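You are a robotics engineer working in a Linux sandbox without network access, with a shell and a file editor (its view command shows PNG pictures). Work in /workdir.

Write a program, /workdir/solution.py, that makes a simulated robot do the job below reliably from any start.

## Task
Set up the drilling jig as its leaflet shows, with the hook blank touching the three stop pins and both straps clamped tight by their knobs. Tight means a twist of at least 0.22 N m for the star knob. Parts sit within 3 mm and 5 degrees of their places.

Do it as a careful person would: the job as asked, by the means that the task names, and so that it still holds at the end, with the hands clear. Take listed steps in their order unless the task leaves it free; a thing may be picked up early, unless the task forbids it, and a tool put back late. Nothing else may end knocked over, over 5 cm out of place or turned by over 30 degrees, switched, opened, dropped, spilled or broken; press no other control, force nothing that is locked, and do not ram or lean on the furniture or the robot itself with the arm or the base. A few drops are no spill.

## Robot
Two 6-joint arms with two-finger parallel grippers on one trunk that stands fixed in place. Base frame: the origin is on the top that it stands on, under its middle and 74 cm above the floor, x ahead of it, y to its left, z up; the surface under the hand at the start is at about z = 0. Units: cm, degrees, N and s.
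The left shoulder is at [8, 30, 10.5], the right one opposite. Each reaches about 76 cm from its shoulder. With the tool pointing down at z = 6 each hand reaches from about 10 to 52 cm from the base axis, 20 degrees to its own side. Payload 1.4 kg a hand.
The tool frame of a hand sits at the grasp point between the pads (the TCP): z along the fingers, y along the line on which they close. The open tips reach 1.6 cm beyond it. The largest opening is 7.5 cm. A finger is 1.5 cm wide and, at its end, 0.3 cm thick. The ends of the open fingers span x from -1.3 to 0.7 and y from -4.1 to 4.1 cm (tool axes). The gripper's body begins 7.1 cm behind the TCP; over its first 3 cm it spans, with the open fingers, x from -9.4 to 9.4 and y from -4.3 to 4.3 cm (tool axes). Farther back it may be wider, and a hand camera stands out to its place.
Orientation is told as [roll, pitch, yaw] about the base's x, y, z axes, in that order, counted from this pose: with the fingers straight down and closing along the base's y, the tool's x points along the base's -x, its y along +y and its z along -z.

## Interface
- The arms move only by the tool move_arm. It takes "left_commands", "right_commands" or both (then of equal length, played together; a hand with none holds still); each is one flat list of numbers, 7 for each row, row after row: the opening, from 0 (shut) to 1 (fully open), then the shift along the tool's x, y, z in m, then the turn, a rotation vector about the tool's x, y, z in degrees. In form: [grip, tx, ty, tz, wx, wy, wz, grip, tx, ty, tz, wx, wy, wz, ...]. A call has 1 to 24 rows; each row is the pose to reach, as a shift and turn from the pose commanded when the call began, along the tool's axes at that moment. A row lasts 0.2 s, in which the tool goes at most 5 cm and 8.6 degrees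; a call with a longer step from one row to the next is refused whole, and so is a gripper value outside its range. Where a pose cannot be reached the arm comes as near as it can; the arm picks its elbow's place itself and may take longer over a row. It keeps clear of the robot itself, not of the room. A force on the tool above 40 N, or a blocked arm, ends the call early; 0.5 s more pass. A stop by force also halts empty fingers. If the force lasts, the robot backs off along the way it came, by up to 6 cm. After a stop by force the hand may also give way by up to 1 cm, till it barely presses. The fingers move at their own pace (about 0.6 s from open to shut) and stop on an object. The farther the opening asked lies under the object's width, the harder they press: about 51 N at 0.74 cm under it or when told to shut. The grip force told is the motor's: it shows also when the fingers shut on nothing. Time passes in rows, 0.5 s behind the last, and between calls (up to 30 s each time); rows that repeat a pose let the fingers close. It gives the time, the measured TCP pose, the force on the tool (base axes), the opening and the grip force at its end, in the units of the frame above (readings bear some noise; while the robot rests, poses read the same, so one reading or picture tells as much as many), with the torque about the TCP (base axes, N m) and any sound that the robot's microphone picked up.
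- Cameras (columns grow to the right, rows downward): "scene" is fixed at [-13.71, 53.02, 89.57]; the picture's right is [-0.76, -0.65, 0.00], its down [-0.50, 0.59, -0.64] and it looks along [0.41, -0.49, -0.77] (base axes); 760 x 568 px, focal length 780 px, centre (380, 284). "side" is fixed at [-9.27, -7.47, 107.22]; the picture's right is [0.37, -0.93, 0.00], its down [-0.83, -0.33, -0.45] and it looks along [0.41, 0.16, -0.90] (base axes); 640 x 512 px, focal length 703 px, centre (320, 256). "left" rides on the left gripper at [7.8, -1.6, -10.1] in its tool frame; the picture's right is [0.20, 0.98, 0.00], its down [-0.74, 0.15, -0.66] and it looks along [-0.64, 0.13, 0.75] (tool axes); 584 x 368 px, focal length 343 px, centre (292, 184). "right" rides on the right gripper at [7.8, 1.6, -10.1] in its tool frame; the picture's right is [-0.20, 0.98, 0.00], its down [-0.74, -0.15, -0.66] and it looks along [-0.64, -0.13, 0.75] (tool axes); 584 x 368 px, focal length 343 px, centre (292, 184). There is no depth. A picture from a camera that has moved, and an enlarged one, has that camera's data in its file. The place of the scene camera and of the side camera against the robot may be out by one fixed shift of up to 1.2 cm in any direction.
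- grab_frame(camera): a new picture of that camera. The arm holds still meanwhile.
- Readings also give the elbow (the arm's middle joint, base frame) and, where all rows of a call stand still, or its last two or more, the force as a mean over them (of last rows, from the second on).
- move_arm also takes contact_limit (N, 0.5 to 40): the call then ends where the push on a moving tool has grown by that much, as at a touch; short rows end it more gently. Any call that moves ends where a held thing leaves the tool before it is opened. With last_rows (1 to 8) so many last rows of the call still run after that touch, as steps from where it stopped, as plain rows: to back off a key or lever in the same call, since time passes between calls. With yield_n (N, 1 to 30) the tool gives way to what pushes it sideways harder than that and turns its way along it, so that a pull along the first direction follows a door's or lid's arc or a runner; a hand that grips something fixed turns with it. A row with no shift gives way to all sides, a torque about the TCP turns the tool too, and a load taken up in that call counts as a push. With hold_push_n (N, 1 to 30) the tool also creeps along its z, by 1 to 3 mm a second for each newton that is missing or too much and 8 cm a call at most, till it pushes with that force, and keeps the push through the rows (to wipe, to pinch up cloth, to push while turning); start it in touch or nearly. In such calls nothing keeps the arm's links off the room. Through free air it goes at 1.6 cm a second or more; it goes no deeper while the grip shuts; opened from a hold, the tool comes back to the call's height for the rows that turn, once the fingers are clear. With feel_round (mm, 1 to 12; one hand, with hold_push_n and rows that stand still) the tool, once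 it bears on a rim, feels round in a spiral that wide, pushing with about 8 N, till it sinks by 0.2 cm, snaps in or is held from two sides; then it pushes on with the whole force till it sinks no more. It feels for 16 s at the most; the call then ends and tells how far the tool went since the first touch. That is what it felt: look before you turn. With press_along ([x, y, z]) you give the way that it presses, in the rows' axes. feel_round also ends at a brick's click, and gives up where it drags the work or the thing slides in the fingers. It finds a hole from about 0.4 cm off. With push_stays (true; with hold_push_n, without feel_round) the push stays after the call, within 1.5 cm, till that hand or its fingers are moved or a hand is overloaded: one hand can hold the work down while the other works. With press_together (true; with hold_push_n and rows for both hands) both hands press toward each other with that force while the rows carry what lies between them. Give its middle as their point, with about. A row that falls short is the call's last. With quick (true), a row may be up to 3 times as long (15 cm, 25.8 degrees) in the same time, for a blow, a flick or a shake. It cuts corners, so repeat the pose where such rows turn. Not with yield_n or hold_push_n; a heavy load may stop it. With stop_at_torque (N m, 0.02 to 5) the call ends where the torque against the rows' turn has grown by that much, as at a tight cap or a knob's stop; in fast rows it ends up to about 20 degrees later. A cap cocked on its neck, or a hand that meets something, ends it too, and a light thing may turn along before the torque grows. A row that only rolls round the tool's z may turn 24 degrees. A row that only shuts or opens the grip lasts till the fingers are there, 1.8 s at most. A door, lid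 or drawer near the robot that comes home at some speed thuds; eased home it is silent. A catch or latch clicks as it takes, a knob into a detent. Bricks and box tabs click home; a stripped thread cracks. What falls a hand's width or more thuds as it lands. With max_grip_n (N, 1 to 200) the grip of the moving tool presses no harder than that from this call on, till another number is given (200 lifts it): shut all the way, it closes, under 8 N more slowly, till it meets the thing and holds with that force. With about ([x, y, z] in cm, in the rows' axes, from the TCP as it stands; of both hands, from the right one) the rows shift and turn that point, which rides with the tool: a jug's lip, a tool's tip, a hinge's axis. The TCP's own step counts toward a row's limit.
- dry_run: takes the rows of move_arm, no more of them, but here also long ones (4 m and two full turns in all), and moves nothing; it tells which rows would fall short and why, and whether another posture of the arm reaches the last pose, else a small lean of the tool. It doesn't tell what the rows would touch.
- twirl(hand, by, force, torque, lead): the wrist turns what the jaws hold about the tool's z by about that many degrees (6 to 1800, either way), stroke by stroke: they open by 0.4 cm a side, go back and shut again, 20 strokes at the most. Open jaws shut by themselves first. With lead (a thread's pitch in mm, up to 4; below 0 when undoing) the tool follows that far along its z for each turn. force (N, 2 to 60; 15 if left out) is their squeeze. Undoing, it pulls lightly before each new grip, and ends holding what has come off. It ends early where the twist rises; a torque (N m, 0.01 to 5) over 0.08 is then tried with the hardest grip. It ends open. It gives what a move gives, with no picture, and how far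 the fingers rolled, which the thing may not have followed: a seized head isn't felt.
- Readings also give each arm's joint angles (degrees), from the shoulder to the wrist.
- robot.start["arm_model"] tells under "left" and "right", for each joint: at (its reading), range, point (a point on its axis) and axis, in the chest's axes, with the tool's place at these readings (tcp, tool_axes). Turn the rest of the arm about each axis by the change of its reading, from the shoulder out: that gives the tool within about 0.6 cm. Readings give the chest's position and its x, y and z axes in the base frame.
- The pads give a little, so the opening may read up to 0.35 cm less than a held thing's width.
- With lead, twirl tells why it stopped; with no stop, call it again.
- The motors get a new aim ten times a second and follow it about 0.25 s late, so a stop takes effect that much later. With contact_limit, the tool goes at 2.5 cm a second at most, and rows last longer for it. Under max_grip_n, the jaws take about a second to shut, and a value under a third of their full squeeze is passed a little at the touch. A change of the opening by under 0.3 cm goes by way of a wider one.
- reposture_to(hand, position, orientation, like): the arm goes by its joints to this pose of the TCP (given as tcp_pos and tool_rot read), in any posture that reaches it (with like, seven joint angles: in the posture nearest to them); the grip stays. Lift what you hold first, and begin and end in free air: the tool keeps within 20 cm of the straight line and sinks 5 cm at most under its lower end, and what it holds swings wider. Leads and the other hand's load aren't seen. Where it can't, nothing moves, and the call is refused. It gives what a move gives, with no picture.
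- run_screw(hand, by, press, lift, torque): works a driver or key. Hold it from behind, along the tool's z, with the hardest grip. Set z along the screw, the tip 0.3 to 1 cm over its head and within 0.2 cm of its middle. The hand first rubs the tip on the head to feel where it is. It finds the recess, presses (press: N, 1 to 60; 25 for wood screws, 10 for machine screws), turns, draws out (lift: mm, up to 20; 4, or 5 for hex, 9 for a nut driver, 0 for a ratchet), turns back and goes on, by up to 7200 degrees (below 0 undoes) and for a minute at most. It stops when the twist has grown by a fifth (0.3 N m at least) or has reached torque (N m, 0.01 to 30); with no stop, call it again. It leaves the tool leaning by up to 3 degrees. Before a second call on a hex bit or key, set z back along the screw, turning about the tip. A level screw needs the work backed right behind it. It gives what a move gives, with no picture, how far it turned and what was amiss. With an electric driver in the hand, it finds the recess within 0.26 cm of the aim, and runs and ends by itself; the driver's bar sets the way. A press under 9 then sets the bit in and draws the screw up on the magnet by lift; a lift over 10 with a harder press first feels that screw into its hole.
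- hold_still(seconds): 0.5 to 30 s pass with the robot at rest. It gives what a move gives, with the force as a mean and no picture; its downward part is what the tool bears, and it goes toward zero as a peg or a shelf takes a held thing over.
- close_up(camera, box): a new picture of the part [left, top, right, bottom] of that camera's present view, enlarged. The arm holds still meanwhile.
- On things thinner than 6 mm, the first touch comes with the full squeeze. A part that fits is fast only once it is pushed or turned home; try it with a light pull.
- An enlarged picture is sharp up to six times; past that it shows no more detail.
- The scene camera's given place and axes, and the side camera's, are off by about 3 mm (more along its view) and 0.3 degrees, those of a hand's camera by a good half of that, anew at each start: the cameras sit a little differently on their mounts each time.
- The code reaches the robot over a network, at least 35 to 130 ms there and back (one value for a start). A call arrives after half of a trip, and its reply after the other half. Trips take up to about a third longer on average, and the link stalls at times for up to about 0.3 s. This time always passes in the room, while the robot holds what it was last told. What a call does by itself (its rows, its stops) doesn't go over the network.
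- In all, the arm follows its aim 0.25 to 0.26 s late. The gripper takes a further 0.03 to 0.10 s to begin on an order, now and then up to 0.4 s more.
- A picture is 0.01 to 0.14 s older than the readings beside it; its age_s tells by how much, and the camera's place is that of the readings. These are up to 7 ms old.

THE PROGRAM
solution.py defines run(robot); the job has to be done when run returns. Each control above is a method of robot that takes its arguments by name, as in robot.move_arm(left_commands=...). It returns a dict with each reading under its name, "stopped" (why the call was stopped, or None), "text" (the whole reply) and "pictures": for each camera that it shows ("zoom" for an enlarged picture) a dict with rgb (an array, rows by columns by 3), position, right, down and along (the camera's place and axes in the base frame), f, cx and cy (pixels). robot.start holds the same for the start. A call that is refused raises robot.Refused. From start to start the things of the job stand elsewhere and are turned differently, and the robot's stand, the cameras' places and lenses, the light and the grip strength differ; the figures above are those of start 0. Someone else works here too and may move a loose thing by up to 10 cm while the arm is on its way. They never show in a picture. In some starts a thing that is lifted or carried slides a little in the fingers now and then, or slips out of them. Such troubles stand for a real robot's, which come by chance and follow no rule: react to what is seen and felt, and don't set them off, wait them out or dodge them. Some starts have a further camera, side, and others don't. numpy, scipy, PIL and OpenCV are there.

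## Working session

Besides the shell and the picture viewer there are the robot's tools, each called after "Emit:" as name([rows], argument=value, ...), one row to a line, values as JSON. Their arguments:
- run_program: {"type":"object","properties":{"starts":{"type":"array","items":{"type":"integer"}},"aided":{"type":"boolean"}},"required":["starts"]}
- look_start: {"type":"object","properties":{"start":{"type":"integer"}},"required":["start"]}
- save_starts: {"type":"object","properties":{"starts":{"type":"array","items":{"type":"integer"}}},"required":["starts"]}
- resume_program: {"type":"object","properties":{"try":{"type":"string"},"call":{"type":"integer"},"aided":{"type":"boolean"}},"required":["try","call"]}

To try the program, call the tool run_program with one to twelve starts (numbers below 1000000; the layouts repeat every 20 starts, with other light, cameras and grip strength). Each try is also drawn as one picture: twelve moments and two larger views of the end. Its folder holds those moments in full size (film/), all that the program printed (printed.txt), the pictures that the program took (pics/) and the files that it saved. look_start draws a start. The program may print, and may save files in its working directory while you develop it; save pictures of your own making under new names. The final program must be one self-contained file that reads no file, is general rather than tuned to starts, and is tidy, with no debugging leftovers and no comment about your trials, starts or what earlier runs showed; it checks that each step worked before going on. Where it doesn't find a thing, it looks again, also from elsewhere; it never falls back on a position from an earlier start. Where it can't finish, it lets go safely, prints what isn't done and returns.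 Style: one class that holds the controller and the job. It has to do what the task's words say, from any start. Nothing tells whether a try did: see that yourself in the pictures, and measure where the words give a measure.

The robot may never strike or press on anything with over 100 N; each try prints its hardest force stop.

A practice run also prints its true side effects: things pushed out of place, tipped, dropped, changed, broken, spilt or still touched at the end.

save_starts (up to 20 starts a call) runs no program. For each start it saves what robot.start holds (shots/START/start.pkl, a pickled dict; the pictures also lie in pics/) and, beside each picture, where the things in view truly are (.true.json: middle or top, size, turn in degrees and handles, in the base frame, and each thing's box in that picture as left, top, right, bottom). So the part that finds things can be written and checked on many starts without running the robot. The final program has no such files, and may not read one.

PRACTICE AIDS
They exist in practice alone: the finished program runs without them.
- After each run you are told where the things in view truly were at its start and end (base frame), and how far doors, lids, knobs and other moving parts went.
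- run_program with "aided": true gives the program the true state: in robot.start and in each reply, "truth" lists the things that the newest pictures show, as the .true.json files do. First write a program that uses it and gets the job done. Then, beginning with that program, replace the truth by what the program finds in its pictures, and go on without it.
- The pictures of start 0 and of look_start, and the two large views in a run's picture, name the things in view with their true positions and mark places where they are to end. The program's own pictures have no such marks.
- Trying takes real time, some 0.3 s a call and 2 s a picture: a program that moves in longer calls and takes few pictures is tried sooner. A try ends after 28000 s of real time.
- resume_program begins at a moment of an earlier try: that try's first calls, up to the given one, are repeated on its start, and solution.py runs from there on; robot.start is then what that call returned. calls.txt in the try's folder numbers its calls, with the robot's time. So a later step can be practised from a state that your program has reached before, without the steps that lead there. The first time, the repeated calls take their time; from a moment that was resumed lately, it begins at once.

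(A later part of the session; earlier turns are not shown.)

```bash
cd /workdir && ls -la . src runs && nproc && free -g && cat base.py && cat src/a_geom.py
```

```text
.:
total 68
drwxr-xr-x  8 agent agent 4096 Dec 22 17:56 .
drwxr-xr-x 22 root  root  4096 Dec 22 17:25 ..
-rw-r--r--  1 agent agent 3439 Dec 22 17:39 base.py
-rw-r--r--  1 agent agent 2226 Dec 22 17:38 kin0.py
-rw-r--r--  1 agent agent 1636 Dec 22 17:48 mont.py
drwxr-xr-x  2 agent agent 4096 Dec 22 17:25 pics
drwxr-xr-x  7 agent agent 4096 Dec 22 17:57 runs
drwxr-xr-x 22 agent agent 4096 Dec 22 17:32 shots
-rw-r--r--  1 agent agent 4814 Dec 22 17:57 solution.py
drwxr-xr-x  2 agent agent 4096 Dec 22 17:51 src
drwxr-xr-x  3 agent agent 4096 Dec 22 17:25 start0
-rw-r--r--  1 agent agent 2963 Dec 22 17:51 t1.py
-rw-r--r--  1 agent agent 6325 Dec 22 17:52 t2.py
-rw-r--r--  1 agent agent 1531 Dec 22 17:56 t3.py
drwxr-xr-x  2 agent agent 4096 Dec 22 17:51 tmp

runs:
total 28
drwxr-xr-x 7 agent agent 4096 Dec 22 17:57 .
drwxr-xr-x 8 agent agent 4096 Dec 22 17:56 ..
drwxr-xr-x 4 agent agent 4096 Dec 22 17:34 002_start0
drwxr-xr-x 4 agent agent 4096 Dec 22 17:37 003_start0
drwxr-xr-x 4 agent agent 4096 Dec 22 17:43 004_start0
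drwxr-xr-x 4 agent agent 4096 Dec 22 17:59 005_start0
drwxr-xr-x 4 agent agent 4096 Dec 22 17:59 005_start2

src:
total 32
drwxr-xr-x 2 agent agent  4096 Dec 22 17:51 .
drwxr-xr-x 8 agent agent  4096 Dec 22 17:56 ..
-rw-r--r-- 1 agent agent 10503 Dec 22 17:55 a_geom.py
-rw-r--r-- 1 agent agent  8977 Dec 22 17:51 b_see.py
2
               total        used        free      shared  buff/cache   available
Mem:               3           0           3           0           0           3
Swap:              0           0           0
import pickle, time
import numpy as np
from scipy.spatial.transform import Rotation as Rot
from PIL import Image
R0=np.diag([-1.,1.,-1.])
def rpy(r,p,y): return Rot.from_euler('xyz',[r,p,y],degrees=True).as_matrix()@R0
def rv(w): return Rot.from_rotvec(w,degrees=True).as_matrix()
def lg(R): return Rot.from_matrix(R).as_rotvec(degrees=True)
BY={'left':30.,'right':-30.}
def ik(h,P,R):
    x,z=R[:,0],R[:,2]
    C=P-4.4*x-16.63*z
    a=np.arctan2(C[1]-BY[h],C[0]-6); u=np.array([np.cos(a),np.sin(a),0]); n=np.array([-u[1],u[0],0])
    a6=np.cross(z,n); a6/=np.linalg.norm(a6); d=np.cross(n,a6)
    Wp=C-7.4*d-[6,BY[h],10.5]; r=Wp@u-2; v=Wp[2]; L=np.hypot(r,v); l1,l2=26.4,np.hypot(24.5,6)
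    if L>l1+l2-0.05: return None
    q2=np.degrees(np.arctan2(r,v)-np.arccos((l1*l1+L*L-l2*l2)/(2*l1*L)))
    q4=np.degrees(np.pi-np.arccos((l1*l1+l2*l2-L*L)/(2*l1*l2))+np.arctan2(6,24.5))
    q5=180+np.degrees(np.arctan2(-a6[2],a6@u))-q2-q4
    s=1 if h=='right' else -1
    q6=90-s*np.degrees(np.arcsin(z@n))
    q7=np.degrees(np.arctan2(-x@np.cross(z,a6),-x@a6))*s
    return np.array([s*np.degrees(a),q2,q4,q5,q6,q7])
def ok(h,P,R,m=2):
    q=ik(h,P,R)
    return q is not None and q[2]>18+m and q[2]<175-m and abs(q[3])<88-m and abs(q[5])<118-m and -88+m<q[1]<118
def lean(h,P,R):
    u=np.array([P[0]-6,P[1]-BY[h],0]); u/=np.linalg.norm(u); n=np.array([-u[1],u[0],0])
    for t in range(0,60):
        R2=rv(-n*t)@R
        if ok(h,P,R2): return R2
    raise ValueError(('unreachable',P))
class B:
    def __init__(s,robot):
        s.r=robot; s.last=robot.start; s.grip={'left':1.,'right':1.}; s.log=[]; s.verbose=True
    def pose(s,h): return np.array(s.last[h+'_tcp_pos']), rpy(*s.last[h+'_tool_rot'])
    def send(s,h,rows,**kw):
        t=time.time()
        r=s.r.move_arm(**{h+'_commands':[float(x) for x in rows]},**kw); s.last=r
        s.log.append(('move',h,rows,kw,{k:v for k,v in r.items()}))
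        if s.verbose: print(h,'->',r[h+'_tcp_pos'],r[h+'_tool_rot'],'F',r[h+'_wrist_force'],r[h+'_wrist_torque'],'w',r[h+'_grip_width'],r['stopped'],'t',r['t'],[l for l in r['text'].split('\n') if 'reach' in l])
        return r
    def rel(s,h,d,w=(0,0,0),n=None,hold=0,**kw):
        p,R=s.pose(h); d=R.T@np.array(d,float); w=R.T@np.array(w,float)
        n=n or int(max(1,np.ceil(np.linalg.norm(d)/3),np.ceil(np.linalg.norm(w)/8)))
        rows=[]
        for i in range(1,n+1+hold):
            k=min(1,i/n); rows+=[s.grip[h],*(d*k/100),*(w*k)]
        return s.send(h,rows,**kw)
    def go(s,h,P,R,**kw):
        p,R1=s.pose(h); P=np.array(P,float); w=lg(R@R1.T)
        n=int(max(1,np.ceil(np.linalg.norm(P-p)/2.5),np.ceil(np.linalg.norm(w)/6)))
        if n>24:
            s.go(h,(p+P)/2,rv(w/2)@R1); return s.go(h,P,R,**kw)
        rows=[]
        for i in range(1,n+1):
            Pi=p+(P-p)*i/n; Ri=lean(h,Pi,rv(w*i/n)@R1)
            rows+=[s.grip[h],*(R1.T@(Pi-p)/100),*lg(R1.T@Ri)]
        return s.send(h,rows,**kw)
    def grab(s,c,tag=''):
        r=s.r.grab_frame(camera=c); s.log.append(('grab',c,tag,dict(s.last,pictures=None),r)); return r
    def zoom(s,c,box,tag=''):
        r=s.r.close_up(camera=c,box=[int(b) for b in box]); s.log.append(('zoom',c,tag,dict(s.last,pictures=None),r)); return r
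    def save(s): pickle.dump(s.log,open('log.pkl','wb'))
def proj(p,X):
    d=np.asarray(X,float)-p['position']; z=d@p['along']
    return np.stack([p['cx']+p['f']*(d@p['right'])/z,p['cy']+p['f']*(d@p['down'])/z],-1)
"""Sets up the drilling jig as its leaflet shows (lengths in cm, angles in degrees)."""
from types import SimpleNamespace as Record

import cv2
import numpy as np
from scipy.spatial import ConvexHull
from scipy.spatial.transform import Rotation

X, Y, Z = np.eye(3)


# ---------------------------------------------------------------- poses

def turn(vector):
    return Rotation.from_rotvec(vector, degrees=True).as_matrix()


def turn_vector(matrix):
    return Rotation.from_matrix(matrix[:3, :3]).as_rotvec(degrees=True)


def pose(position=(0, 0, 0), matrix=np.eye(3)):
    out = np.eye(4)
    out[:3, :3], out[:3, 3] = matrix, position
    return out


def flat_pose(x, y, z, yaw=0.0):
    return pose((x, y, z), turn(Z * yaw))


def inverse(frame):
    return pose(-frame[:3, :3].T @ frame[:3, 3], frame[:3, :3].T)


def carry(frame, points):
    return np.asarray(points, float) @ frame[:3, :3].T + frame[:3, 3]


def nudged(frame, step):
    """The frame shifted by step[:3] and turned about its own origin by step[3:]."""
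    return pose(frame[:3, 3] + step[:3], turn(step[3:]) @ frame[:3, :3])


def step_between(start, end):
    return np.r_[end[:3, 3] - start[:3, 3], turn_vector(end[:3, :3] @ start[:3, :3].T)]


def lifted(frame, height):
    return pose(frame[:3, 3] + Z * height, frame[:3, :3])


def unit(vector):
    return vector / np.linalg.norm(vector, axis=-1, keepdims=True)


def yaw_of(frame):
    return np.degrees(np.arctan2(frame[1, 0], frame[0, 0]))


def tilt_of(frame):
    return np.degrees(np.arccos(np.clip(frame[2, 2], -1, 1)))


def wrapped(angle, period=360.0):
    return (angle + period / 2) % period - period / 2


# ---------------------------------------------------------------- shapes
# A shape is a set of convex solids, which hide things and are in the way, and of edges to look for.

def new_shape(spacing):
    return Record(spacing=spacing, solids=[], corners=[], rounds=[], points=np.zeros((0, 3)),
                  steps=np.zeros((0, 3)), painted=np.zeros(0, bool), weights=np.zeros(0))


def add_edge(shape, corners, weight=1.0, painted=False, spacing=None):
    corners = np.asarray(corners, float)
    for a, b in zip(corners[:-1], corners[1:]):
        count = max(1, round(np.linalg.norm(b - a) / (spacing or shape.spacing)))
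        share = (np.arange(count)[:, None] + 0.5) / count
        shape.points = np.vstack([shape.points, a + share * (b - a)])
        shape.steps = np.vstack([shape.steps, np.tile((b - a) / count, (count, 1))])
        shape.painted = np.r_[shape.painted, np.full(count, painted)]
        shape.weights = np.r_[shape.weights, np.full(count, weight)]


def rectangle(x, y, length, width, z):
    signs = np.array([(-1, -1), (1, -1), (1, 1), (-1, 1), (-1, -1)])
    return np.c_[(x, y) + signs * (length / 2, width / 2), np.full(5, z)]


def circle(x, y, radius, z, count=16):
    angle = np.linspace(0, 2 * np.pi, count + 1)
    return np.c_[x + radius * np.cos(angle), y + radius * np.sin(angle), np.full(count + 1, z)]


def add_ring(shape, x, y, radius, z, weight=1.0, count=16):
    add_edge(shape, circle(x, y, radius / np.cos(np.pi / count), z, count), weight, spacing=9)


def add_solid(shape, corners):
    hull = ConvexHull(corners)
    shape.solids.append(np.unique(hull.equations.round(6), axis=0))
    shape.corners.append(np.asarray(corners, float)[hull.vertices])


def add_box(shape, x, y, length, width, bottom, top, weight=1.0, foot=0.4, spacing=None):
    low, high = rectangle(x, y, length, width, bottom), rectangle(x, y, length, width, top)
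    add_solid(shape, np.vstack([low[:4], high[:4]]))
    if weight:
        add_edge(shape, high, weight, spacing=spacing)
        add_edge(shape, low, weight * foot, spacing=spacing)
        for a, b in zip(low[:4], high[:4]):
            add_edge(shape, [a, b], weight * 0.6)


def add_cylinder(shape, x, y, radius, bottom, top, weight=1.0, foot=0.4, bevel=0.0):
    add_solid(shape, np.vstack([circle(x, y, radius - bevel / 2, z, 12)[:-1]
                                for z in (bottom + bevel / 2, top - bevel / 2)]))
    add_ring(shape, x, y, radius - bevel / 2, top - bevel / 3, weight)
    if foot:
        add_ring(shape, x, y, radius - bevel / 2, bottom + bevel / 3, weight * foot)
    shape.rounds.append((x, y, radius, bottom + bevel, top - bevel, weight))


def edges_of(shape, eye):
    """Edge samples of a shape, with the outlines of its round parts as seen from eye (its own frame)."""
    points, steps, weights = [shape.points], [shape.steps], [shape.weights]
    for x, y, radius, bottom, top, weight in shape.rounds:
        away = np.hypot(eye[0] - x, eye[1] - y)
        if away < radius * 1.2:
            continue
        count = max(1, round((top - bottom) / 0.2))
        heights = bottom + (np.arange(count) + 0.5) / count * (top - bottom)
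        for side in (-1, 1):
            angle = np.arctan2(eye[1] - y, eye[0] - x) + side * np.arccos(radius / away)
            points.append(np.c_[np.full(count, x + radius * np.cos(angle)),
                                np.full(count, y + radius * np.sin(angle)), heights])
            steps.append(np.tile(Z * (top - bottom) / count, (count, 1)))
            weights.append(np.full(count, weight))
    points = np.vstack(points)
    painted = np.r_[shape.painted, np.zeros(len(points) - len(shape.painted), bool)]
    return points, np.vstack(steps), painted, np.concatenate(weights)


def hidden_by(shape, frame, eye, points, margin=-0.02):
    """Which of the points the shape, standing at frame, hides from eye."""
    back = inverse(frame)
    eye, rays = carry(back, eye), (points - eye) @ frame[:3, :3]
    hidden = np.zeros(len(points), bool)
    for planes in shape.solids:
        gap = margin - (planes[:, :3] @ eye + planes[:, 3])
        rate = rays @ planes[:, :3].T
        rate[np.abs(rate) < 1e-9] = 1e-9
        cut = gap / rate
        enters = np.where(rate < 0, cut, 0).max(axis=1)
        leaves = np.where(rate > 0, cut, 1).min(axis=1)
        hidden |= np.maximum(enters, 0) < np.minimum(leaves, 1)
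    return hidden


def clearance(shape, frame, points):
    """About how far each point lies outside the shape (below zero: inside)."""
    local = carry(inverse(frame), points)
    return np.min([(local @ planes[:, :3].T + planes[:, 3]).max(axis=1) for planes in shape.solids], axis=0)


# The board and the plate are told from the point on the table under the plate's middle.
BOARD_TOP, PLATE_TOP, STUD_TOP = 1.2, 2.7, 7.5
PIN_HOLES = [(-8.25, -4.0), (-8.25, 4.0), (-4.97, 9.55)]
STUDS = [(0.2, -6.8), (0.2, 6.8)]
BLOCK_X, BLANK_X, TEMPLATE_X = 5.81, -4.95, -6.55
TEMPLATE_PIN_HOLES = [(-1.7, -4.0), (-1.7, 4.0)]
BUSH_HOLES = {"small bush": (1.2, 2.25, 0.51), "large bush": (1.2, -2.25, 0.71)}
PIN_RESTS = [(-8.75, 18.5), (-8.75, 24.0), (-8.75, 29.5)]
STRAP_RESTS = [(-2.95, -23.5), (3.85, -23.5)]
KNOB_RESTS = [(-6.25, -35.5), (2.75, -35.5)]
TEMPLATE_REST = (9.75, 26.5)


def board_shape():
    shape = new_shape(0.3)
    add_box(shape, 12.25, 0, 52, 86, 0, BOARD_TOP, 0.5, spacing=0.7)
    for x, y in [(-7.75, 12.85), (-7.75, -12.85), (7.75, 12.85), (7.75, -12.85), (-11.1, 0), (11.1, 0)]:
        add_cylinder(shape, x, y, 0.76, BOARD_TOP, 2.2, 0.6, 0)
    for x, y in PIN_RESTS:
        add_box(shape, x, y, 2.66, 2.66, BOARD_TOP, 2.48, 0.6)
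    for y, size, radius in [(-19, 2.66, 0.55), (-25, 3.06, 0.75)]:
        add_box(shape, -9.75, y, size, size, BOARD_TOP, 1.92, 0.6)
        add_ring(shape, -9.75, y, radius, 1.92, 0.6)
    for x, y in STRAP_RESTS:
        for side in (-4, 4):
            add_box(shape, x, y + side, 3.4, 0.8, BOARD_TOP, 2.2, 0)
    for x, y in KNOB_RESTS:
        add_cylinder(shape, x, y, 0.9, BOARD_TOP, 2.0, 0.3, 0)
    add_solid(shape, [(x, y, z) for x, z in [(18.8, 1.2), (34, 27.7), (38, 1.2)] for y in (-21, 21)])
    return shape


def plate_shape():
    shape = new_shape(0.3)
    add_box(shape, 0, 0, 20.5, 24, BOARD_TOP, PLATE_TOP, 0.8, 0.3)
    add_edge(shape, rectangle(BLANK_X, 0, 5.44, 17.94, PLATE_TOP + 0.02), 1.5, painted=True)
    for x, y in PIN_HOLES:
        add_ring(shape, x, y, 0.55, PLATE_TOP)
    for x, y in STUDS:
        add_edge(shape, rectangle(BLOCK_X, y, 7.56, 5.02, PLATE_TOP + 0.02), 1.5, painted=True)
        add_cylinder(shape, x, y, 0.38, PLATE_TOP, STUD_TOP, 1.5, 0.5, 0.06)
        for side in (-2.86, 2.86):
            add_cylinder(shape, BLOCK_X + side, y, 0.42, PLATE_TOP, 3.45, 0.15, 0, 0.15)
    return shape


def part_shapes():
    """The parts, each told from the middle of its underside."""
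    shapes = {kind: new_shape(0.25) for kind in
              ("pin", "blank", "template", "small bush", "large bush", "block", "strap", "knob")}
    add_cylinder(shapes["pin"], 0, 0, 0.5, 0, 4.5, foot=1, bevel=0.12)
    add_box(shapes["blank"], 0, 0, 5.5, 18, 0, 1.87)
    add_box(shapes["template"], 0, 0, 5.8, 17, 0, 0.58, foot=0.7)
    for x, y, radius in [(*hole, 0.525) for hole in TEMPLATE_PIN_HOLES] + list(BUSH_HOLES.values()):
        add_ring(shapes["template"], x, y, radius, 0.58, 1.5, 20)
    for kind, head, shank, bore in [("small bush", 0.88, 0.49, 0.27), ("large bush", 1.13, 0.69, 0.43)]:
        add_cylinder(shapes[kind], 0, 0, shank, 0, 0.6, 0.5, 1)
        add_cylinder(shapes[kind], 0, 0, head, 0.6, 1.9, foot=0.8, bevel=0.06)
        add_ring(shapes[kind], 0, 0, bore, 1.9)
    add_box(shapes["block"], 0, 0, 7.62, 5.08, 0, 2.51)
    for x in np.arange(-2, 3) * 1.43:
        for y in (-1.55, 0, 1.55):
            add_ring(shapes["block"], x, y, 0.465, 2.51, 0.8, 10)
    add_box(shapes["strap"], 0, 0, 11.95, 2.15, 0.09, 0.92, foot=0.8)
    add_ring(shapes["strap"], 0, 0, 0.48, 1)
    add_cylinder(shapes["knob"], 0, 0, 1.0, 0, 1.3, 0.7, 1)
    add_solid(shapes["knob"], np.vstack([circle(0, 0, 1.5, z, 12)[:-1] for z in (1.37, 2.41)]))
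    angle = np.linspace(0, 2 * np.pi, 61)
    radius = 1.70 + 0.24 * np.cos(6 * angle)
    add_edge(shapes["knob"], np.c_[radius * np.cos(angle), radius * np.sin(angle), np.full(61, 2.43)], 1)
    add_edge(shapes["knob"], np.c_[radius * np.cos(angle), radius * np.sin(angle), np.full(61, 1.35)], 0.7)
    return shapes


def finger_shape(side):
    """One finger in the tool's frame, with its inner face at y = 0."""
    shape = new_shape(0.2)
    levels = [(1.65, -0.55, 0.25), (-0.9, -2.55, 0.72), (-5.0, -5.6, 2.42), (-9.0, -7.0, 2.5)]
    for pair in zip(levels[:-1], levels[1:]):
        add_solid(shape, [(x, side * y, z) for z, far, thick in pair for x in (0.6, far) for y in (0, thick)])
    return shape
```

```bash
cd /workdir && cat src/b_see.py && cat t1.py && cat t3.py && cat mont.py
```

```text
# ---------------------------------------------------------------- pictures

def view_of(picture):
    """A picture made ready for edge fitting; its frame is the camera's (x right, y down, z along)."""
    rgb = np.asarray(picture["rgb"])[..., :3].astype(np.float32)
    level = np.log(rgb + 0.25 * rgb.mean())
    grey = level.mean(axis=2, keepdims=True)
    tones = np.concatenate([grey, 1.2 * (level - grey)], axis=2)
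    axes = np.array([picture[name] for name in ("right", "down", "along")], float).T
    return Record(rgb=rgb, tones=cv2.GaussianBlur(tones, (0, 0), 0.7), f=picture["f"],
                  centre=np.array([picture["cx"], picture["cy"]]) - 0.5, size=np.array(rgb.shape[1::-1]),
                  frame=pose(picture["position"], Rotation.from_matrix(axes).as_matrix()),
                  blinds=[], maps={})


def project(view, points, frame=None):
    frame = view.frame if frame is None else frame
    local = (points - frame[:3, 3]) @ frame[:3, :3]
    return view.centre + view.f * local[..., :2] / np.maximum(local[..., 2:], 0.5)


def in_picture(view, pixels, border=3):
    return ((pixels > border) & (pixels < view.size - 1 - border)).all(axis=-1)


def sampled(image, pixels):
    grid = pixels.reshape(len(pixels), -1, 2).astype(np.float32)
    values = cv2.remap(image, grid[..., 0], grid[..., 1], cv2.INTER_LINEAR, borderMode=cv2.BORDER_REPLICATE)
    return values.reshape(pixels.shape[:-1] + image.shape[2:])


def in_sight(view, points, things):
    """Which points the picture shows, given the things and the robot's own parts before them."""
    seen = in_picture(view, project(view, points)) & ((points - view.frame[:3, 3]) @ view.frame[:3, 2] > 2)
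    for shape, frame, margin in view.blinds + [(thing.shape, thing.frame, -0.02) for thing in things]:
        index = np.flatnonzero(seen)
        if len(index):
            seen[index] = ~hidden_by(shape, frame, view.frame[:3, 3], points[index], margin)
    return seen


def visible_edges(view, targets, things):
    """The edge samples of the targets that the view shows, thinned to one in about three pixels."""
    rows = []
    for number, thing in enumerate(targets):
        points, steps, painted, weights = edges_of(thing.shape, carry(inverse(thing.frame), view.frame[:3, 3]))
        rows.append((points, carry(thing.frame, points), steps @ thing.frame[:3, :3].T, painted, weights,
                     np.full(len(points), number)))
    local, points, steps, painted, weights, owner = (np.concatenate(column) for column in zip(*rows))
    along = project(view, points + steps / 2) - project(view, points - steps / 2)
    length = np.linalg.norm(along, axis=1) + 1e-9
    keep = np.diff(np.floor(np.cumsum(np.minimum(length, 3)) / 3 + 1e-6), prepend=0) > 0
    keep[keep] = in_sight(view, points[keep], things)
    along = along[keep] / length[keep, None]
    return Record(local=local[keep], points=points[keep], steps=steps[keep], owner=owner[keep],
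                  painted=painted[keep], weights=weights[keep] * np.clip(length[keep] / 4, 0.75, 1.5),
                  pixels=project(view, points[keep]), along=along, normals=along[:, ::-1] * (-1, 1))


def edge_candidates(view, edges, reach):
    """Offsets (pixels) and strengths (0 to 1) of the edges found across each sample."""
    offsets = np.arange(-reach - 2, reach + 3)
    line = edges.pixels[:, None] + offsets[None, :, None] * edges.normals[:, None]
    profile = sum(sampled(view.tones, line + shift * edges.along[:, None]) for shift in (-1.5, 0, 1.5)) / 3
    step = np.linalg.norm(profile[:, 2:] - profile[:, :-2], axis=2) / 2
    red = profile[..., 0] + profile[..., 1]
    padded = np.pad(red, ((0, 0), (1, 1)), mode="edge")
    groove = np.maximum(np.minimum(padded[:, :-4], padded[:, 4:]) - red[:, 1:-1], 0) / 1.5
    response = np.where(edges.painted[:, None], groove, step)
    left, middle, right = response[:, :-2], response[:, 1:-1], response[:, 2:]
    peak = (middle >= left) & (middle > right)
    shift = np.where(peak, 0.5 * (left - right) / np.minimum(left - 2 * middle + right, -1e-9), 0)
    return offsets[2:-2] + shift, peak * middle ** 2 / (middle ** 2 + 0.035 ** 2)


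def spread(shift, turn_by):
    """The information matrix of a pose known to within these shifts and turns."""
    return np.diag(1 / np.r_[np.broadcast_to(shift, 3), np.broadcast_to(turn_by, 3)].astype(float) ** 2)


def fit(view, targets, things, priors, camera=None, widths=(5, 2.5, 1.2, 0.8)):
    """Moves the camera and the targets till the models' edges lie on the picture's.

    priors maps a target's number to (frame, information); camera is (pivot frame, frame it is
    expected at, information). Returns the support found for each target and the poses' covariance.
    """
    free = list(priors)
    size = 6 * (len(free) + 1)
    pivot = camera[0] if camera else view.frame
    for width in widths:
        edges = visible_edges(view, targets, things)
        if not len(edges.points):
            return Record(share=np.zeros(len(targets)), amount=np.zeros(len(targets)), total=0.0,
                          pivot=pivot, covariance=np.eye(size) * 9, cost=0.0)
        offsets, strengths = edge_candidates(view, edges, int(2.5 * width + 1.5))
        local = (edges.points - view.frame[:3, 3]) @ view.frame[:3, :3]
        slope = np.c_[edges.normals, -(edges.normals * local[:, :2]).sum(axis=1) / local[:, 2]]
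        slope = (slope * view.f / local[:, 2:]) @ view.frame[:3, :3].T

        def leverage(origin):
            return np.c_[slope, np.radians(np.cross(edges.points - origin, slope))]

        jacobian, information, pull = np.zeros((len(slope), size)), np.zeros((size, size)), np.zeros(size)
        information[:6, :6] = camera[2] if camera else spread(1e-4, 1e-4)
        if camera:
            jacobian[:, :6], pull[:6] = -leverage(pivot[:3, 3]), step_between(pivot, camera[1])
        for slot, number in enumerate(free, 1):
            span = slice(6 * slot, 6 * slot + 6)
            jacobian[:, span] = leverage(targets[number].frame[:3, 3]) * (edges.owner == number)[:, None]
            information[span, span] = priors[number][1]
            pull[span] = step_between(targets[number].frame, priors[number][0])
        change = np.zeros(size)
        for _ in range(8):
            miss = offsets - (jacobian @ change)[:, None]
            belief = strengths ** 2 * np.exp(-0.5 * (miss / width) ** 2)
            total = belief.sum(axis=1)
            aim = (belief * offsets).sum(axis=1) / (total + 1e-9)
            weight = edges.weights * total / (total + 0.15) / (2 * max(width, 1.0) ** 2)
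            normal = jacobian.T @ (jacobian * weight[:, None]) + information
            change = np.linalg.solve(normal, jacobian.T @ (weight * aim) + information @ pull)
        if camera:
            shift = nudged(pivot, change[:6]) @ inverse(pivot)
            pivot, view.frame = shift @ pivot, shift @ view.frame
            view.blinds = [(shape, shift @ frame, margin) for shape, frame, margin in view.blinds]
        for slot, number in enumerate(free, 1):
            targets[number].frame = nudged(targets[number].frame, change[6 * slot:6 * slot + 6])
    miss = offsets - (jacobian @ change)[:, None]
    found = (strengths * np.exp(-0.5 * (miss / 1.0) ** 2)).max(axis=1) * edges.weights
    amount = np.bincount(edges.owner, edges.weights, len(targets))
    return Record(share=np.bincount(edges.owner, found, len(targets)) / (amount + 1e-9), amount=amount,
                  total=found.sum() / edges.weights.sum(), pivot=pivot, covariance=np.linalg.inv(normal),
                  cost=float((change - pull) @ information @ (change - pull)))


def direction_maps(view, blur):
    """For eight directions, how clearly an edge of that direction passes near each pixel."""
    if blur not in view.maps:
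        across, down = (cv2.Sobel(view.tones, cv2.CV_32F, *order, ksize=3) / 8 for order in ((1, 0), (0, 1)))
        xx, yy, xy = ((a * b).sum(axis=2) for a, b in ((across, across), (down, down), (across, down)))
        angle = 0.5 * np.arctan2(2 * xy, xx - yy)
        clear = (xx + yy) / (xx + yy + 0.035 ** 2)
        maps = []
        for normal in np.arange(8) * np.pi / 8:
            agree = np.cos(angle - normal) ** 2
            maps.append(cv2.GaussianBlur(clear * (agree ** 4 - 0.27), (0, 0), blur))
        view.maps[blur] = np.pad(np.array(maps, np.float32), ((0, 0), (1, 1), (1, 1)))
    return view.maps[blur]


def edge_scores(view, edges, pixels, shifts, blur, normals=None):
    """How well the samples at pixels match the picture's edges under each shift."""
    normals = edges.normals if normals is None else normals
    maps = direction_maps(view, blur)
    bins = np.round(np.arctan2(normals[:, 1], normals[:, 0]) / (np.pi / 8)).astype(int) % 8
    places = np.clip(np.round(pixels[None] + shifts[:, None]).astype(int) + 1, 0, view.size + 1)
    return maps[bins[None], places[..., 1], places[..., 0]] @ edges.weights / edges.weights.sum()
import sys; from mont import *
exec(open('src/a_geom.py').read()+open('src/b_see.py').read())
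SH=part_shapes(); FING={s:finger_shape(s) for s in (-1,1)}
def world0():
    B=flat_pose(34.75,4,0); T=[Record(kind='board',shape=board_shape(),frame=B),Record(kind='plate',shape=plate_shape(),frame=B.copy())]
    def add(k,*a): T.append(Record(kind=k,shape=SH[k],frame=flat_pose(*a)))
    for y in(22.5,28,33.5): add('pin',26,y,1.2)
    add('blank',34.5,30.5,1.2,3); add('template',44.5,30.5,2.2); add('small bush',43.7,-13.4,1.2); add('large bush',17.8,5.2,0)
    add('block',46.7,-20.4,1.2,34); add('block',49.7,-30.7,1.2,-50)
    add('strap',31.8,-19.5,2.2,90); add('strap',38.6,-19.5,2.2,90); add('knob',28.5,-31.5,2); add('knob',37.5,-31.5,2)
    return T
MOUNT={h:pose((7.81,s*1.6,-10.1),Rotation.from_matrix(np.array([(-s*.203,.979,0),(-.7389,-s*.153,-.656),(-.6425,-s*.133,.7546)]).T).as_matrix()) for h,s in(('left',-1),('right',1))}
def overlay(view,targets,things,s=2,gam=0.7):
    e=visible_edges(view,targets,things); im=cv2.resize((255*(view.rgb/255)**gam).astype(np.uint8),None,fx=s,fy=s,interpolation=cv2.INTER_CUBIC)
    for (u,v) in (e.pixels+.5)*s-.5: cv2.circle(im,(int(round(u*16)),int(round(v*16))),12,(0,255,0),-1,cv2.LINE_AA,4)
    return im
def handview(q):
    v=view_of(q[3]); h=q[0]; tool=v.frame@inverse(MOUNT[h]); w=q[4][h+'_grip_width']
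    v.blinds=[(FING[s],tool@pose((0,s*w/2,0)),0.12) for s in(-1,1)]
    return v,tool
def shiftview(v,S):
    v.frame=S@v.frame; v.blinds=[(a,S@b,c) for a,b,c in v.blinds]
def locate(v,tool,T,err=np.zeros(6)):
    f0,b0=v.frame,v.blinds; best=[]
    g=np.arange(-40,41,3); shifts=np.stack(np.meshgrid(g,g),-1).reshape(-1,2)
    e=visible_edges(v,T,T)
    for roll in np.arange(-6,6.1,2):
      for dz in(-.8,0,.8):
        F=v.frame@pose((0,0,dz),turn(Z*roll))
        sc=edge_scores(v,e,project(v,e.points,F),shifts,2.5); i=sc.argmax()
        best.append((sc[i],F@pose(matrix=turn(np.degrees([shifts[i][1]/v.f,-shifts[i][0]/v.f,0])))))
    best.sort(key=lambda b:-b[0]); out=[]
    for sc,F in best[:3]:
        v.frame,v.blinds=f0,b0; S=F@inverse(f0); shiftview(v,S)
        r=fit(v,T,T,{},(S@tool,tool,spread(1,4)),(8,5,3,1.5,0.8,0.8)); out.append((r.total,r,v.frame,v.blinds))
    _,r,v.frame,v.blinds=max(out,key=lambda o:o[0]); return r
if __name__=='__main__':
    P=pics('runs/004_start0'); T=world0(); ims=[]; lab=[]; res={}
    for i,q in enumerate(P):
        if q[0] in('left','right') and q[1]=='grab':
            t=time.time(); v,tool=handview(q); r=locate(v,tool,T)
            print(i,q[0],tool[:3,3].round(1),'err',step_between(tool,r.pivot).round(2),'tot %.2f'%r.total,np.sqrt(np.diag(r.covariance)).round(2),'%.1fs'%(time.time()-t),q[4][q[0]+'_joint angles'])
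            ims.append(overlay(v,T,T,1.5)); lab.append(i); res[i]=(r.pivot,tool,v.frame)
    pickle.dump(res,open('tmp/res4.pkl','wb'))
    mont(ims[:6],2,'tmp/a.png',lab[:6]); mont(ims[16:22],2,'tmp/b.png',lab[16:22])
from t1 import *
P=pics('runs/004_start0'); res=pickle.load(open('tmp/res4.pkl','rb'))
def axes(h,T):
    P_,R=T[:3,3],T[:3,:3]; x,z=R[:,0],R[:,2]; C=P_-4.4*x-16.63*z; b=np.array([6,BY[h],10.5])
    a=np.arctan2(C[1]-BY[h],C[0]-6); u=np.array([np.cos(a),np.sin(a),0]); n=np.array([-u[1],u[0],0]); a6=unit(np.cross(z,n)); d=np.cross(n,a6)
    q=ik(h,P_,R); S=b+2*u; E=S+26.4*(u*np.sin(np.radians(q[1]))+Z*np.cos(np.radians(q[1])))
    return [(b,Z),(S,n),(E,n),(C-7.4*d,n),(C,a6),(C,z)]
def basis(h,T,mode):
    p=T[:3,3]; A=axes(h,T); cols=[np.r_[np.radians(np.cross(a,p-o)),a] for o,a in A]; sd=[3]*6
    if mode>=1: cols+=[np.r_[e,0,0,0] for e in np.eye(3)]; sd+=[.5]*3
    if mode>=2: cols+=[np.r_[e,0,0,0] for e in T[:3,:3].T]+[np.r_[0,0,0,e] for e in T[:3,:3].T]; sd+=[.3]*3+[.3]*3
    if mode>=3:
        for j in(1,2): cols.append(cols[j]*(np.cross(A[4][0]-A[j][0],-Z)@A[j][1])/30); sd.append(1.)
        cols+=[np.r_[np.radians(np.cross(a,p-A[0][0])),a] for a in(X,Y)]; sd+=[.3,.3]
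    return np.array(cols).T*sd,np.array(sd)
if __name__=='__main__':
  for h in('left','right'):
    I=[i for i in res if P[i][0]==h]
    for mode in range(4):
        A=np.vstack([basis(h,res[i][1],mode)[0] for i in I]); y=np.concatenate([step_between(res[i][1],res[i][0]) for i in I]); w=np.tile([1/.05]*3+[1/.15]*3,len(I))
        x=np.linalg.solve(A.T@(A*w[:,None]**2)+np.eye(A.shape[1]),A.T@(y*w*w)); r=(y-A@x).reshape(-1,6)
        print(h,mode,'rms',r.std(0).round(3),(x*basis(h,res[I[0]][1],mode)[1]).round(2))
    print(r.round(2))
import pickle,sys
from PIL import Image, ImageDraw
def pics(d):
    L=pickle.load(open(d+'/log.pkl','rb')); out=[]
    for e in L:
        if e[0] in('grab','zoom'):
            p=list(e[4]['pictures'].values())[0]; out.append((e[1],e[0],e[2],p,e[3],e[4].get('truth')))
    return out
def mont(ims,cols,fn,labels=None):
    w=max(i.shape[1] for i in ims); h=max(i.shape[0] for i in ims)
    W=Image.new('RGB',(w*cols,h*((len(ims)+cols-1)//cols))); D=ImageDraw.Draw(W)
    for i,im in enumerate(ims):
        W.paste(Image.fromarray(im),((i%cols)*w,(i//cols)*h))
        if labels: D.text(((i%cols)*w+3,(i//cols)*h+3),str(labels[i]),fill=(255,255,0))
    W.save(fn)
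import numpy as np, cv2
from base import *
def ray(p,u,v): 
    d=p['along']+p['right']*(u-p['cx'])/p['f']+p['down']*(v-p['cy'])/p['f']; return d/np.linalg.norm(d)
def onz(p,u,v,z):
    d=ray(p,u,v); return p['position']+d*(z-p['position'][2])/d[2]
def rect(p,x0,x1,y0,y1,z,s=40,grid=True,gain=1.3):
    ys=y1-(np.arange(int((y1-y0)*s))+.5)/s; xs=x1-(np.arange(int((x1-x0)*s))+.5)/s
    Y,X=np.meshgrid(ys,xs); uv=proj(p,np.stack([X,Y,np.full_like(X,z)],-1)).astype(np.float32)-0.5
    im=cv2.remap(p['rgb'],uv[...,0],uv[...,1],cv2.INTER_CUBIC); im=np.clip(im*gain,0,255).astype(np.uint8)
    if grid:
        for x in range(int(np.ceil(x0)),int(x1)+1):
            for y in range(int(np.ceil(y0)),int(y1)+1): cv2.circle(im,(int((y1-y)*s),int((x1-x)*s)),1,(0,255,0),-1)
            cv2.putText(im,str(x),(0,int((x1-x)*s)+4),0,0.4,(255,255,0))
        for y in range(int(np.ceil(y0)),int(y1)+1): cv2.putText(im,str(y),(int((y1-y)*s)-6,12),0,0.4,(255,255,0))
    return im
```

View /workdir/start0/pics/000_scene.png

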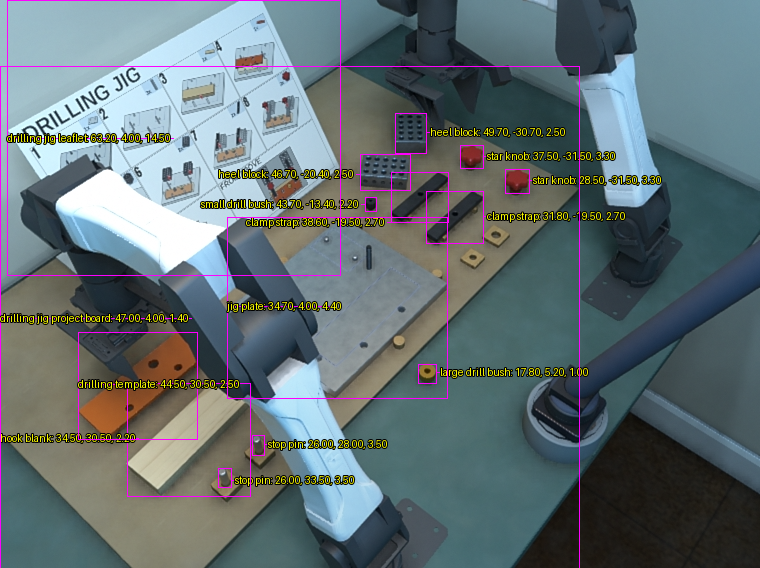

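```bash
cd /workdir && cat solution.py | sed -n 60,120p; ls shots/0 shots/0/pics; cat shots/0/pics/000_scene.true.json | head -c 3000; ls tmp pics
```

```text
    def grab(s,c,tag=''):
        r=s.r.grab_frame(camera=c); s.log.append(('grab',c,tag,dict(s.last,pictures=None),r)); return r
    def zoom(s,c,box,tag=''):
        r=s.r.close_up(camera=c,box=[int(b) for b in box]); s.log.append(('zoom',c,tag,dict(s.last,pictures=None),r)); return r
    def save(s): pickle.dump(s.log,open('log.pkl','wb'))
def proj(p,X):
    d=np.asarray(X,float)-p['position']; z=d@p['along']
    return np.stack([p['cx']+p['f']*(d@p['right'])/z,p['cy']+p['f']*(d@p['down'])/z],-1)
def run(robot):
    b=B(robot); b.verbose=False; h='left'
    def show(tag,ref=None):
        p,R=b.pose(h); r=b.last
        print(tag,'t',r['t'],(p-ref).round(2),r[h+'_tool_rot'],'F',r[h+'_wrist_force'],r[h+'_joint angles'])
    P=np.array([30,10,11.])
    b.go(h,P,rpy(0,0,0)); show('go',P)
    for i in range(5): b.last=robot.hold_still(seconds=1); show('hold',P)
    def dither(amp,n,tag,mode):
        p,R=b.pose(h); rows=[]
        for i in range(n):
            a=amp*(1-i/n)
            if mode==0: d=a*np.array([np.cos(i*np.pi/2),np.sin(i*np.pi/2),np.cos(i*np.pi/2+1)]); w=np.zeros(3)
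            else: s=(-1)**(i//mode); d=a*s*np.array([0.0,0.8,0.8]); w=a*s*np.array([0,0,2.0])
            rows+=[1,*(d/100),*w]
        rows+=[1,0,0,0,0,0,0]
        b.send(h,rows); show(tag,P)
    for k,(amp,n,mode) in enumerate([(0.6,12,0),(0.6,12,1),(0.6,12,2),(1.0,12,1)]):
        for d in ([2,0,0],[0,2,0],[0,0,2],[0,0,-2]):
            p,R=b.pose(h); d=R.T@np.array(d)/100
            b.send(h,[1,*d,0,0,0]*2+[1,*(d/2),0,0,0]+[1,0,0,0,0,0,0]); show(' back from',P)
            dither(amp,n,f'  dith{k}',mode)
    for i in range(8):
        b.rel(h,[0,0,-0.5]); show('down',P-[0,0,0.5*(i+1)])
    for i in range(3): b.last=robot.hold_still(seconds=1); show('hold',P-[0,0,4])
    b.rel(h,[0,0,4]); show('up',P)
    print(robot.dry_run(left_commands=[1,0,0,0,0,0,0])['text'])
shots/0:
pics
start.pkl

shots/0/pics:
000_left.json
000_left.png
000_left.true.json
000_right.json
000_right.png
000_right.true.json
000_scene.json
000_scene.png
000_scene.true.json
000_side.json
000_side.png
000_side.true.json
{"time_s": 0.0, "things": [{"name": "stop pin", "centre": [26.0, 22.5, 3.5], "size": [1.0, 1.0, 4.5], "yaw": -90.0, "tilt": 0, "foot_top_z": [1.2, 5.7]}, {"name": "stop pin", "centre": [26.0, 28.0, 3.5], "size": [1.0, 1.0, 4.5], "yaw": -90.0, "tilt": 0, "foot_top_z": [1.2, 5.7], "box": [252, 435, 264, 455]}, {"name": "stop pin", "centre": [26.0, 33.5, 3.5], "size": [1.0, 1.0, 4.5], "yaw": -90.0, "tilt": 0, "foot_top_z": [1.2, 5.7], "box": [218, 468, 231, 487]}, {"name": "hook blank", "centre": [34.5, 30.5, 2.2], "size": [18.0, 5.5, 1.9], "yaw": -87.0, "tilt": 0, "foot_top_z": [1.2, 3.1], "box": [127, 383, 250, 496]}, {"name": "drilling template", "centre": [44.5, 30.5, 2.5], "size": [17.0, 5.8, 0.6], "yaw": -90.0, "tilt": 0, "foot_top_z": [2.2, 2.8], "box": [78, 332, 197, 439]}, {"name":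 "small drill bush", "centre": [43.7, -13.4, 2.2], "size": [1.8, 1.8, 1.9], "yaw": -9.0, "tilt": 0, "foot_top_z": [1.2, 3.1], "box": [365, 197, 376, 211]}, {"name": "large drill bush", "centre": [17.8, 5.2, 1.0], "size": [2.3, 2.3, 1.9], "yaw": -83.0, "tilt": 0, "foot_top_z": [0.0, 1.9], "box": [418, 364, 436, 383]}, {"name": "heel block", "centre": [46.7, -20.4, 2.5], "size": [5.1, 7.6, 2.5], "yaw": -56.0, "tilt": 0, "foot_top_z": [1.2, 3.7], "box": [360, 154, 410, 190]}, {"name": "clamp strap", "centre": [31.8, -19.5, 2.7], "size": [2.2, 12.0, 1.0], "yaw": 0.0, "tilt": 0, "foot_top_z": [2.2, 3.2], "box": [426, 191, 483, 243]}, {"name": "heel block", "centre": [49.7, -30.7, 2.5], "size": [5.1, 7.6, 2.5], "yaw": -140.0, "tilt": 0, "foot_top_z": [1.2, 3.7], "box": [395, 113, 426, 153]}, {"name": "clamp strap", "centre": [38.6, -19.5, 2.7], "size": [2.2, 12.0, 1.0], "yaw": 0.0, "tilt": 0, "foot_top_z": [2.2, 3.2], "box": [391, 172, 448, 222]}, {"name": "star knob", "centre": [28.5, -31.5, 3.3], "size": [3.8, 3.8, 2.5], "yaw": -90.0, "tilt": 0, "foot_top_z": [2.0, 4.5], "box": [505, 169, 529, 193]}, {"name": "star knob", "centre": [37.5, -31.5, 3.3], "size": [3.8, 3.8, 2.5], "yaw": -90.0, "tilt": 0, "foot_top_z": [2.0, 4.5], "box": [460, 145, 483, 168]}, {"name": "jig plate", "centre": [34.7, 4.0, 4.4], "size": [24.0, 20.5, 6.3], "yaw": -90.0, "tilt": 0, "foot_top_z": [1.2, 7.5], "box": [227, 217, 447, 398]}, {"name": "drilling jig project board", "centre": [47.0, 4.0, 1.4], "size": [86.0, 52.0, 2.7], "yaw": -90.0, "tilt": 0, "foot_top_z": [0.0, 2.7], "box": [0, 66, 579, 568]}, {"name": "drilling jig leaflet", "centre": [63.2, 4.0, 14.5], "size": [42.0, 19.3, 26.5], "yaw": -90.0, "tilt": 0, "foot_top_z": [1.2, 27.7], "box": [7, 0, 340, 275]}]}pics:

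tmp:
a.png
b.png
res4.pkl
scene0.png
scene12.png
scene16.png
scene4.png
scene8.png
side0.png
side12.png
side16.png
side4.png
side8.png
```

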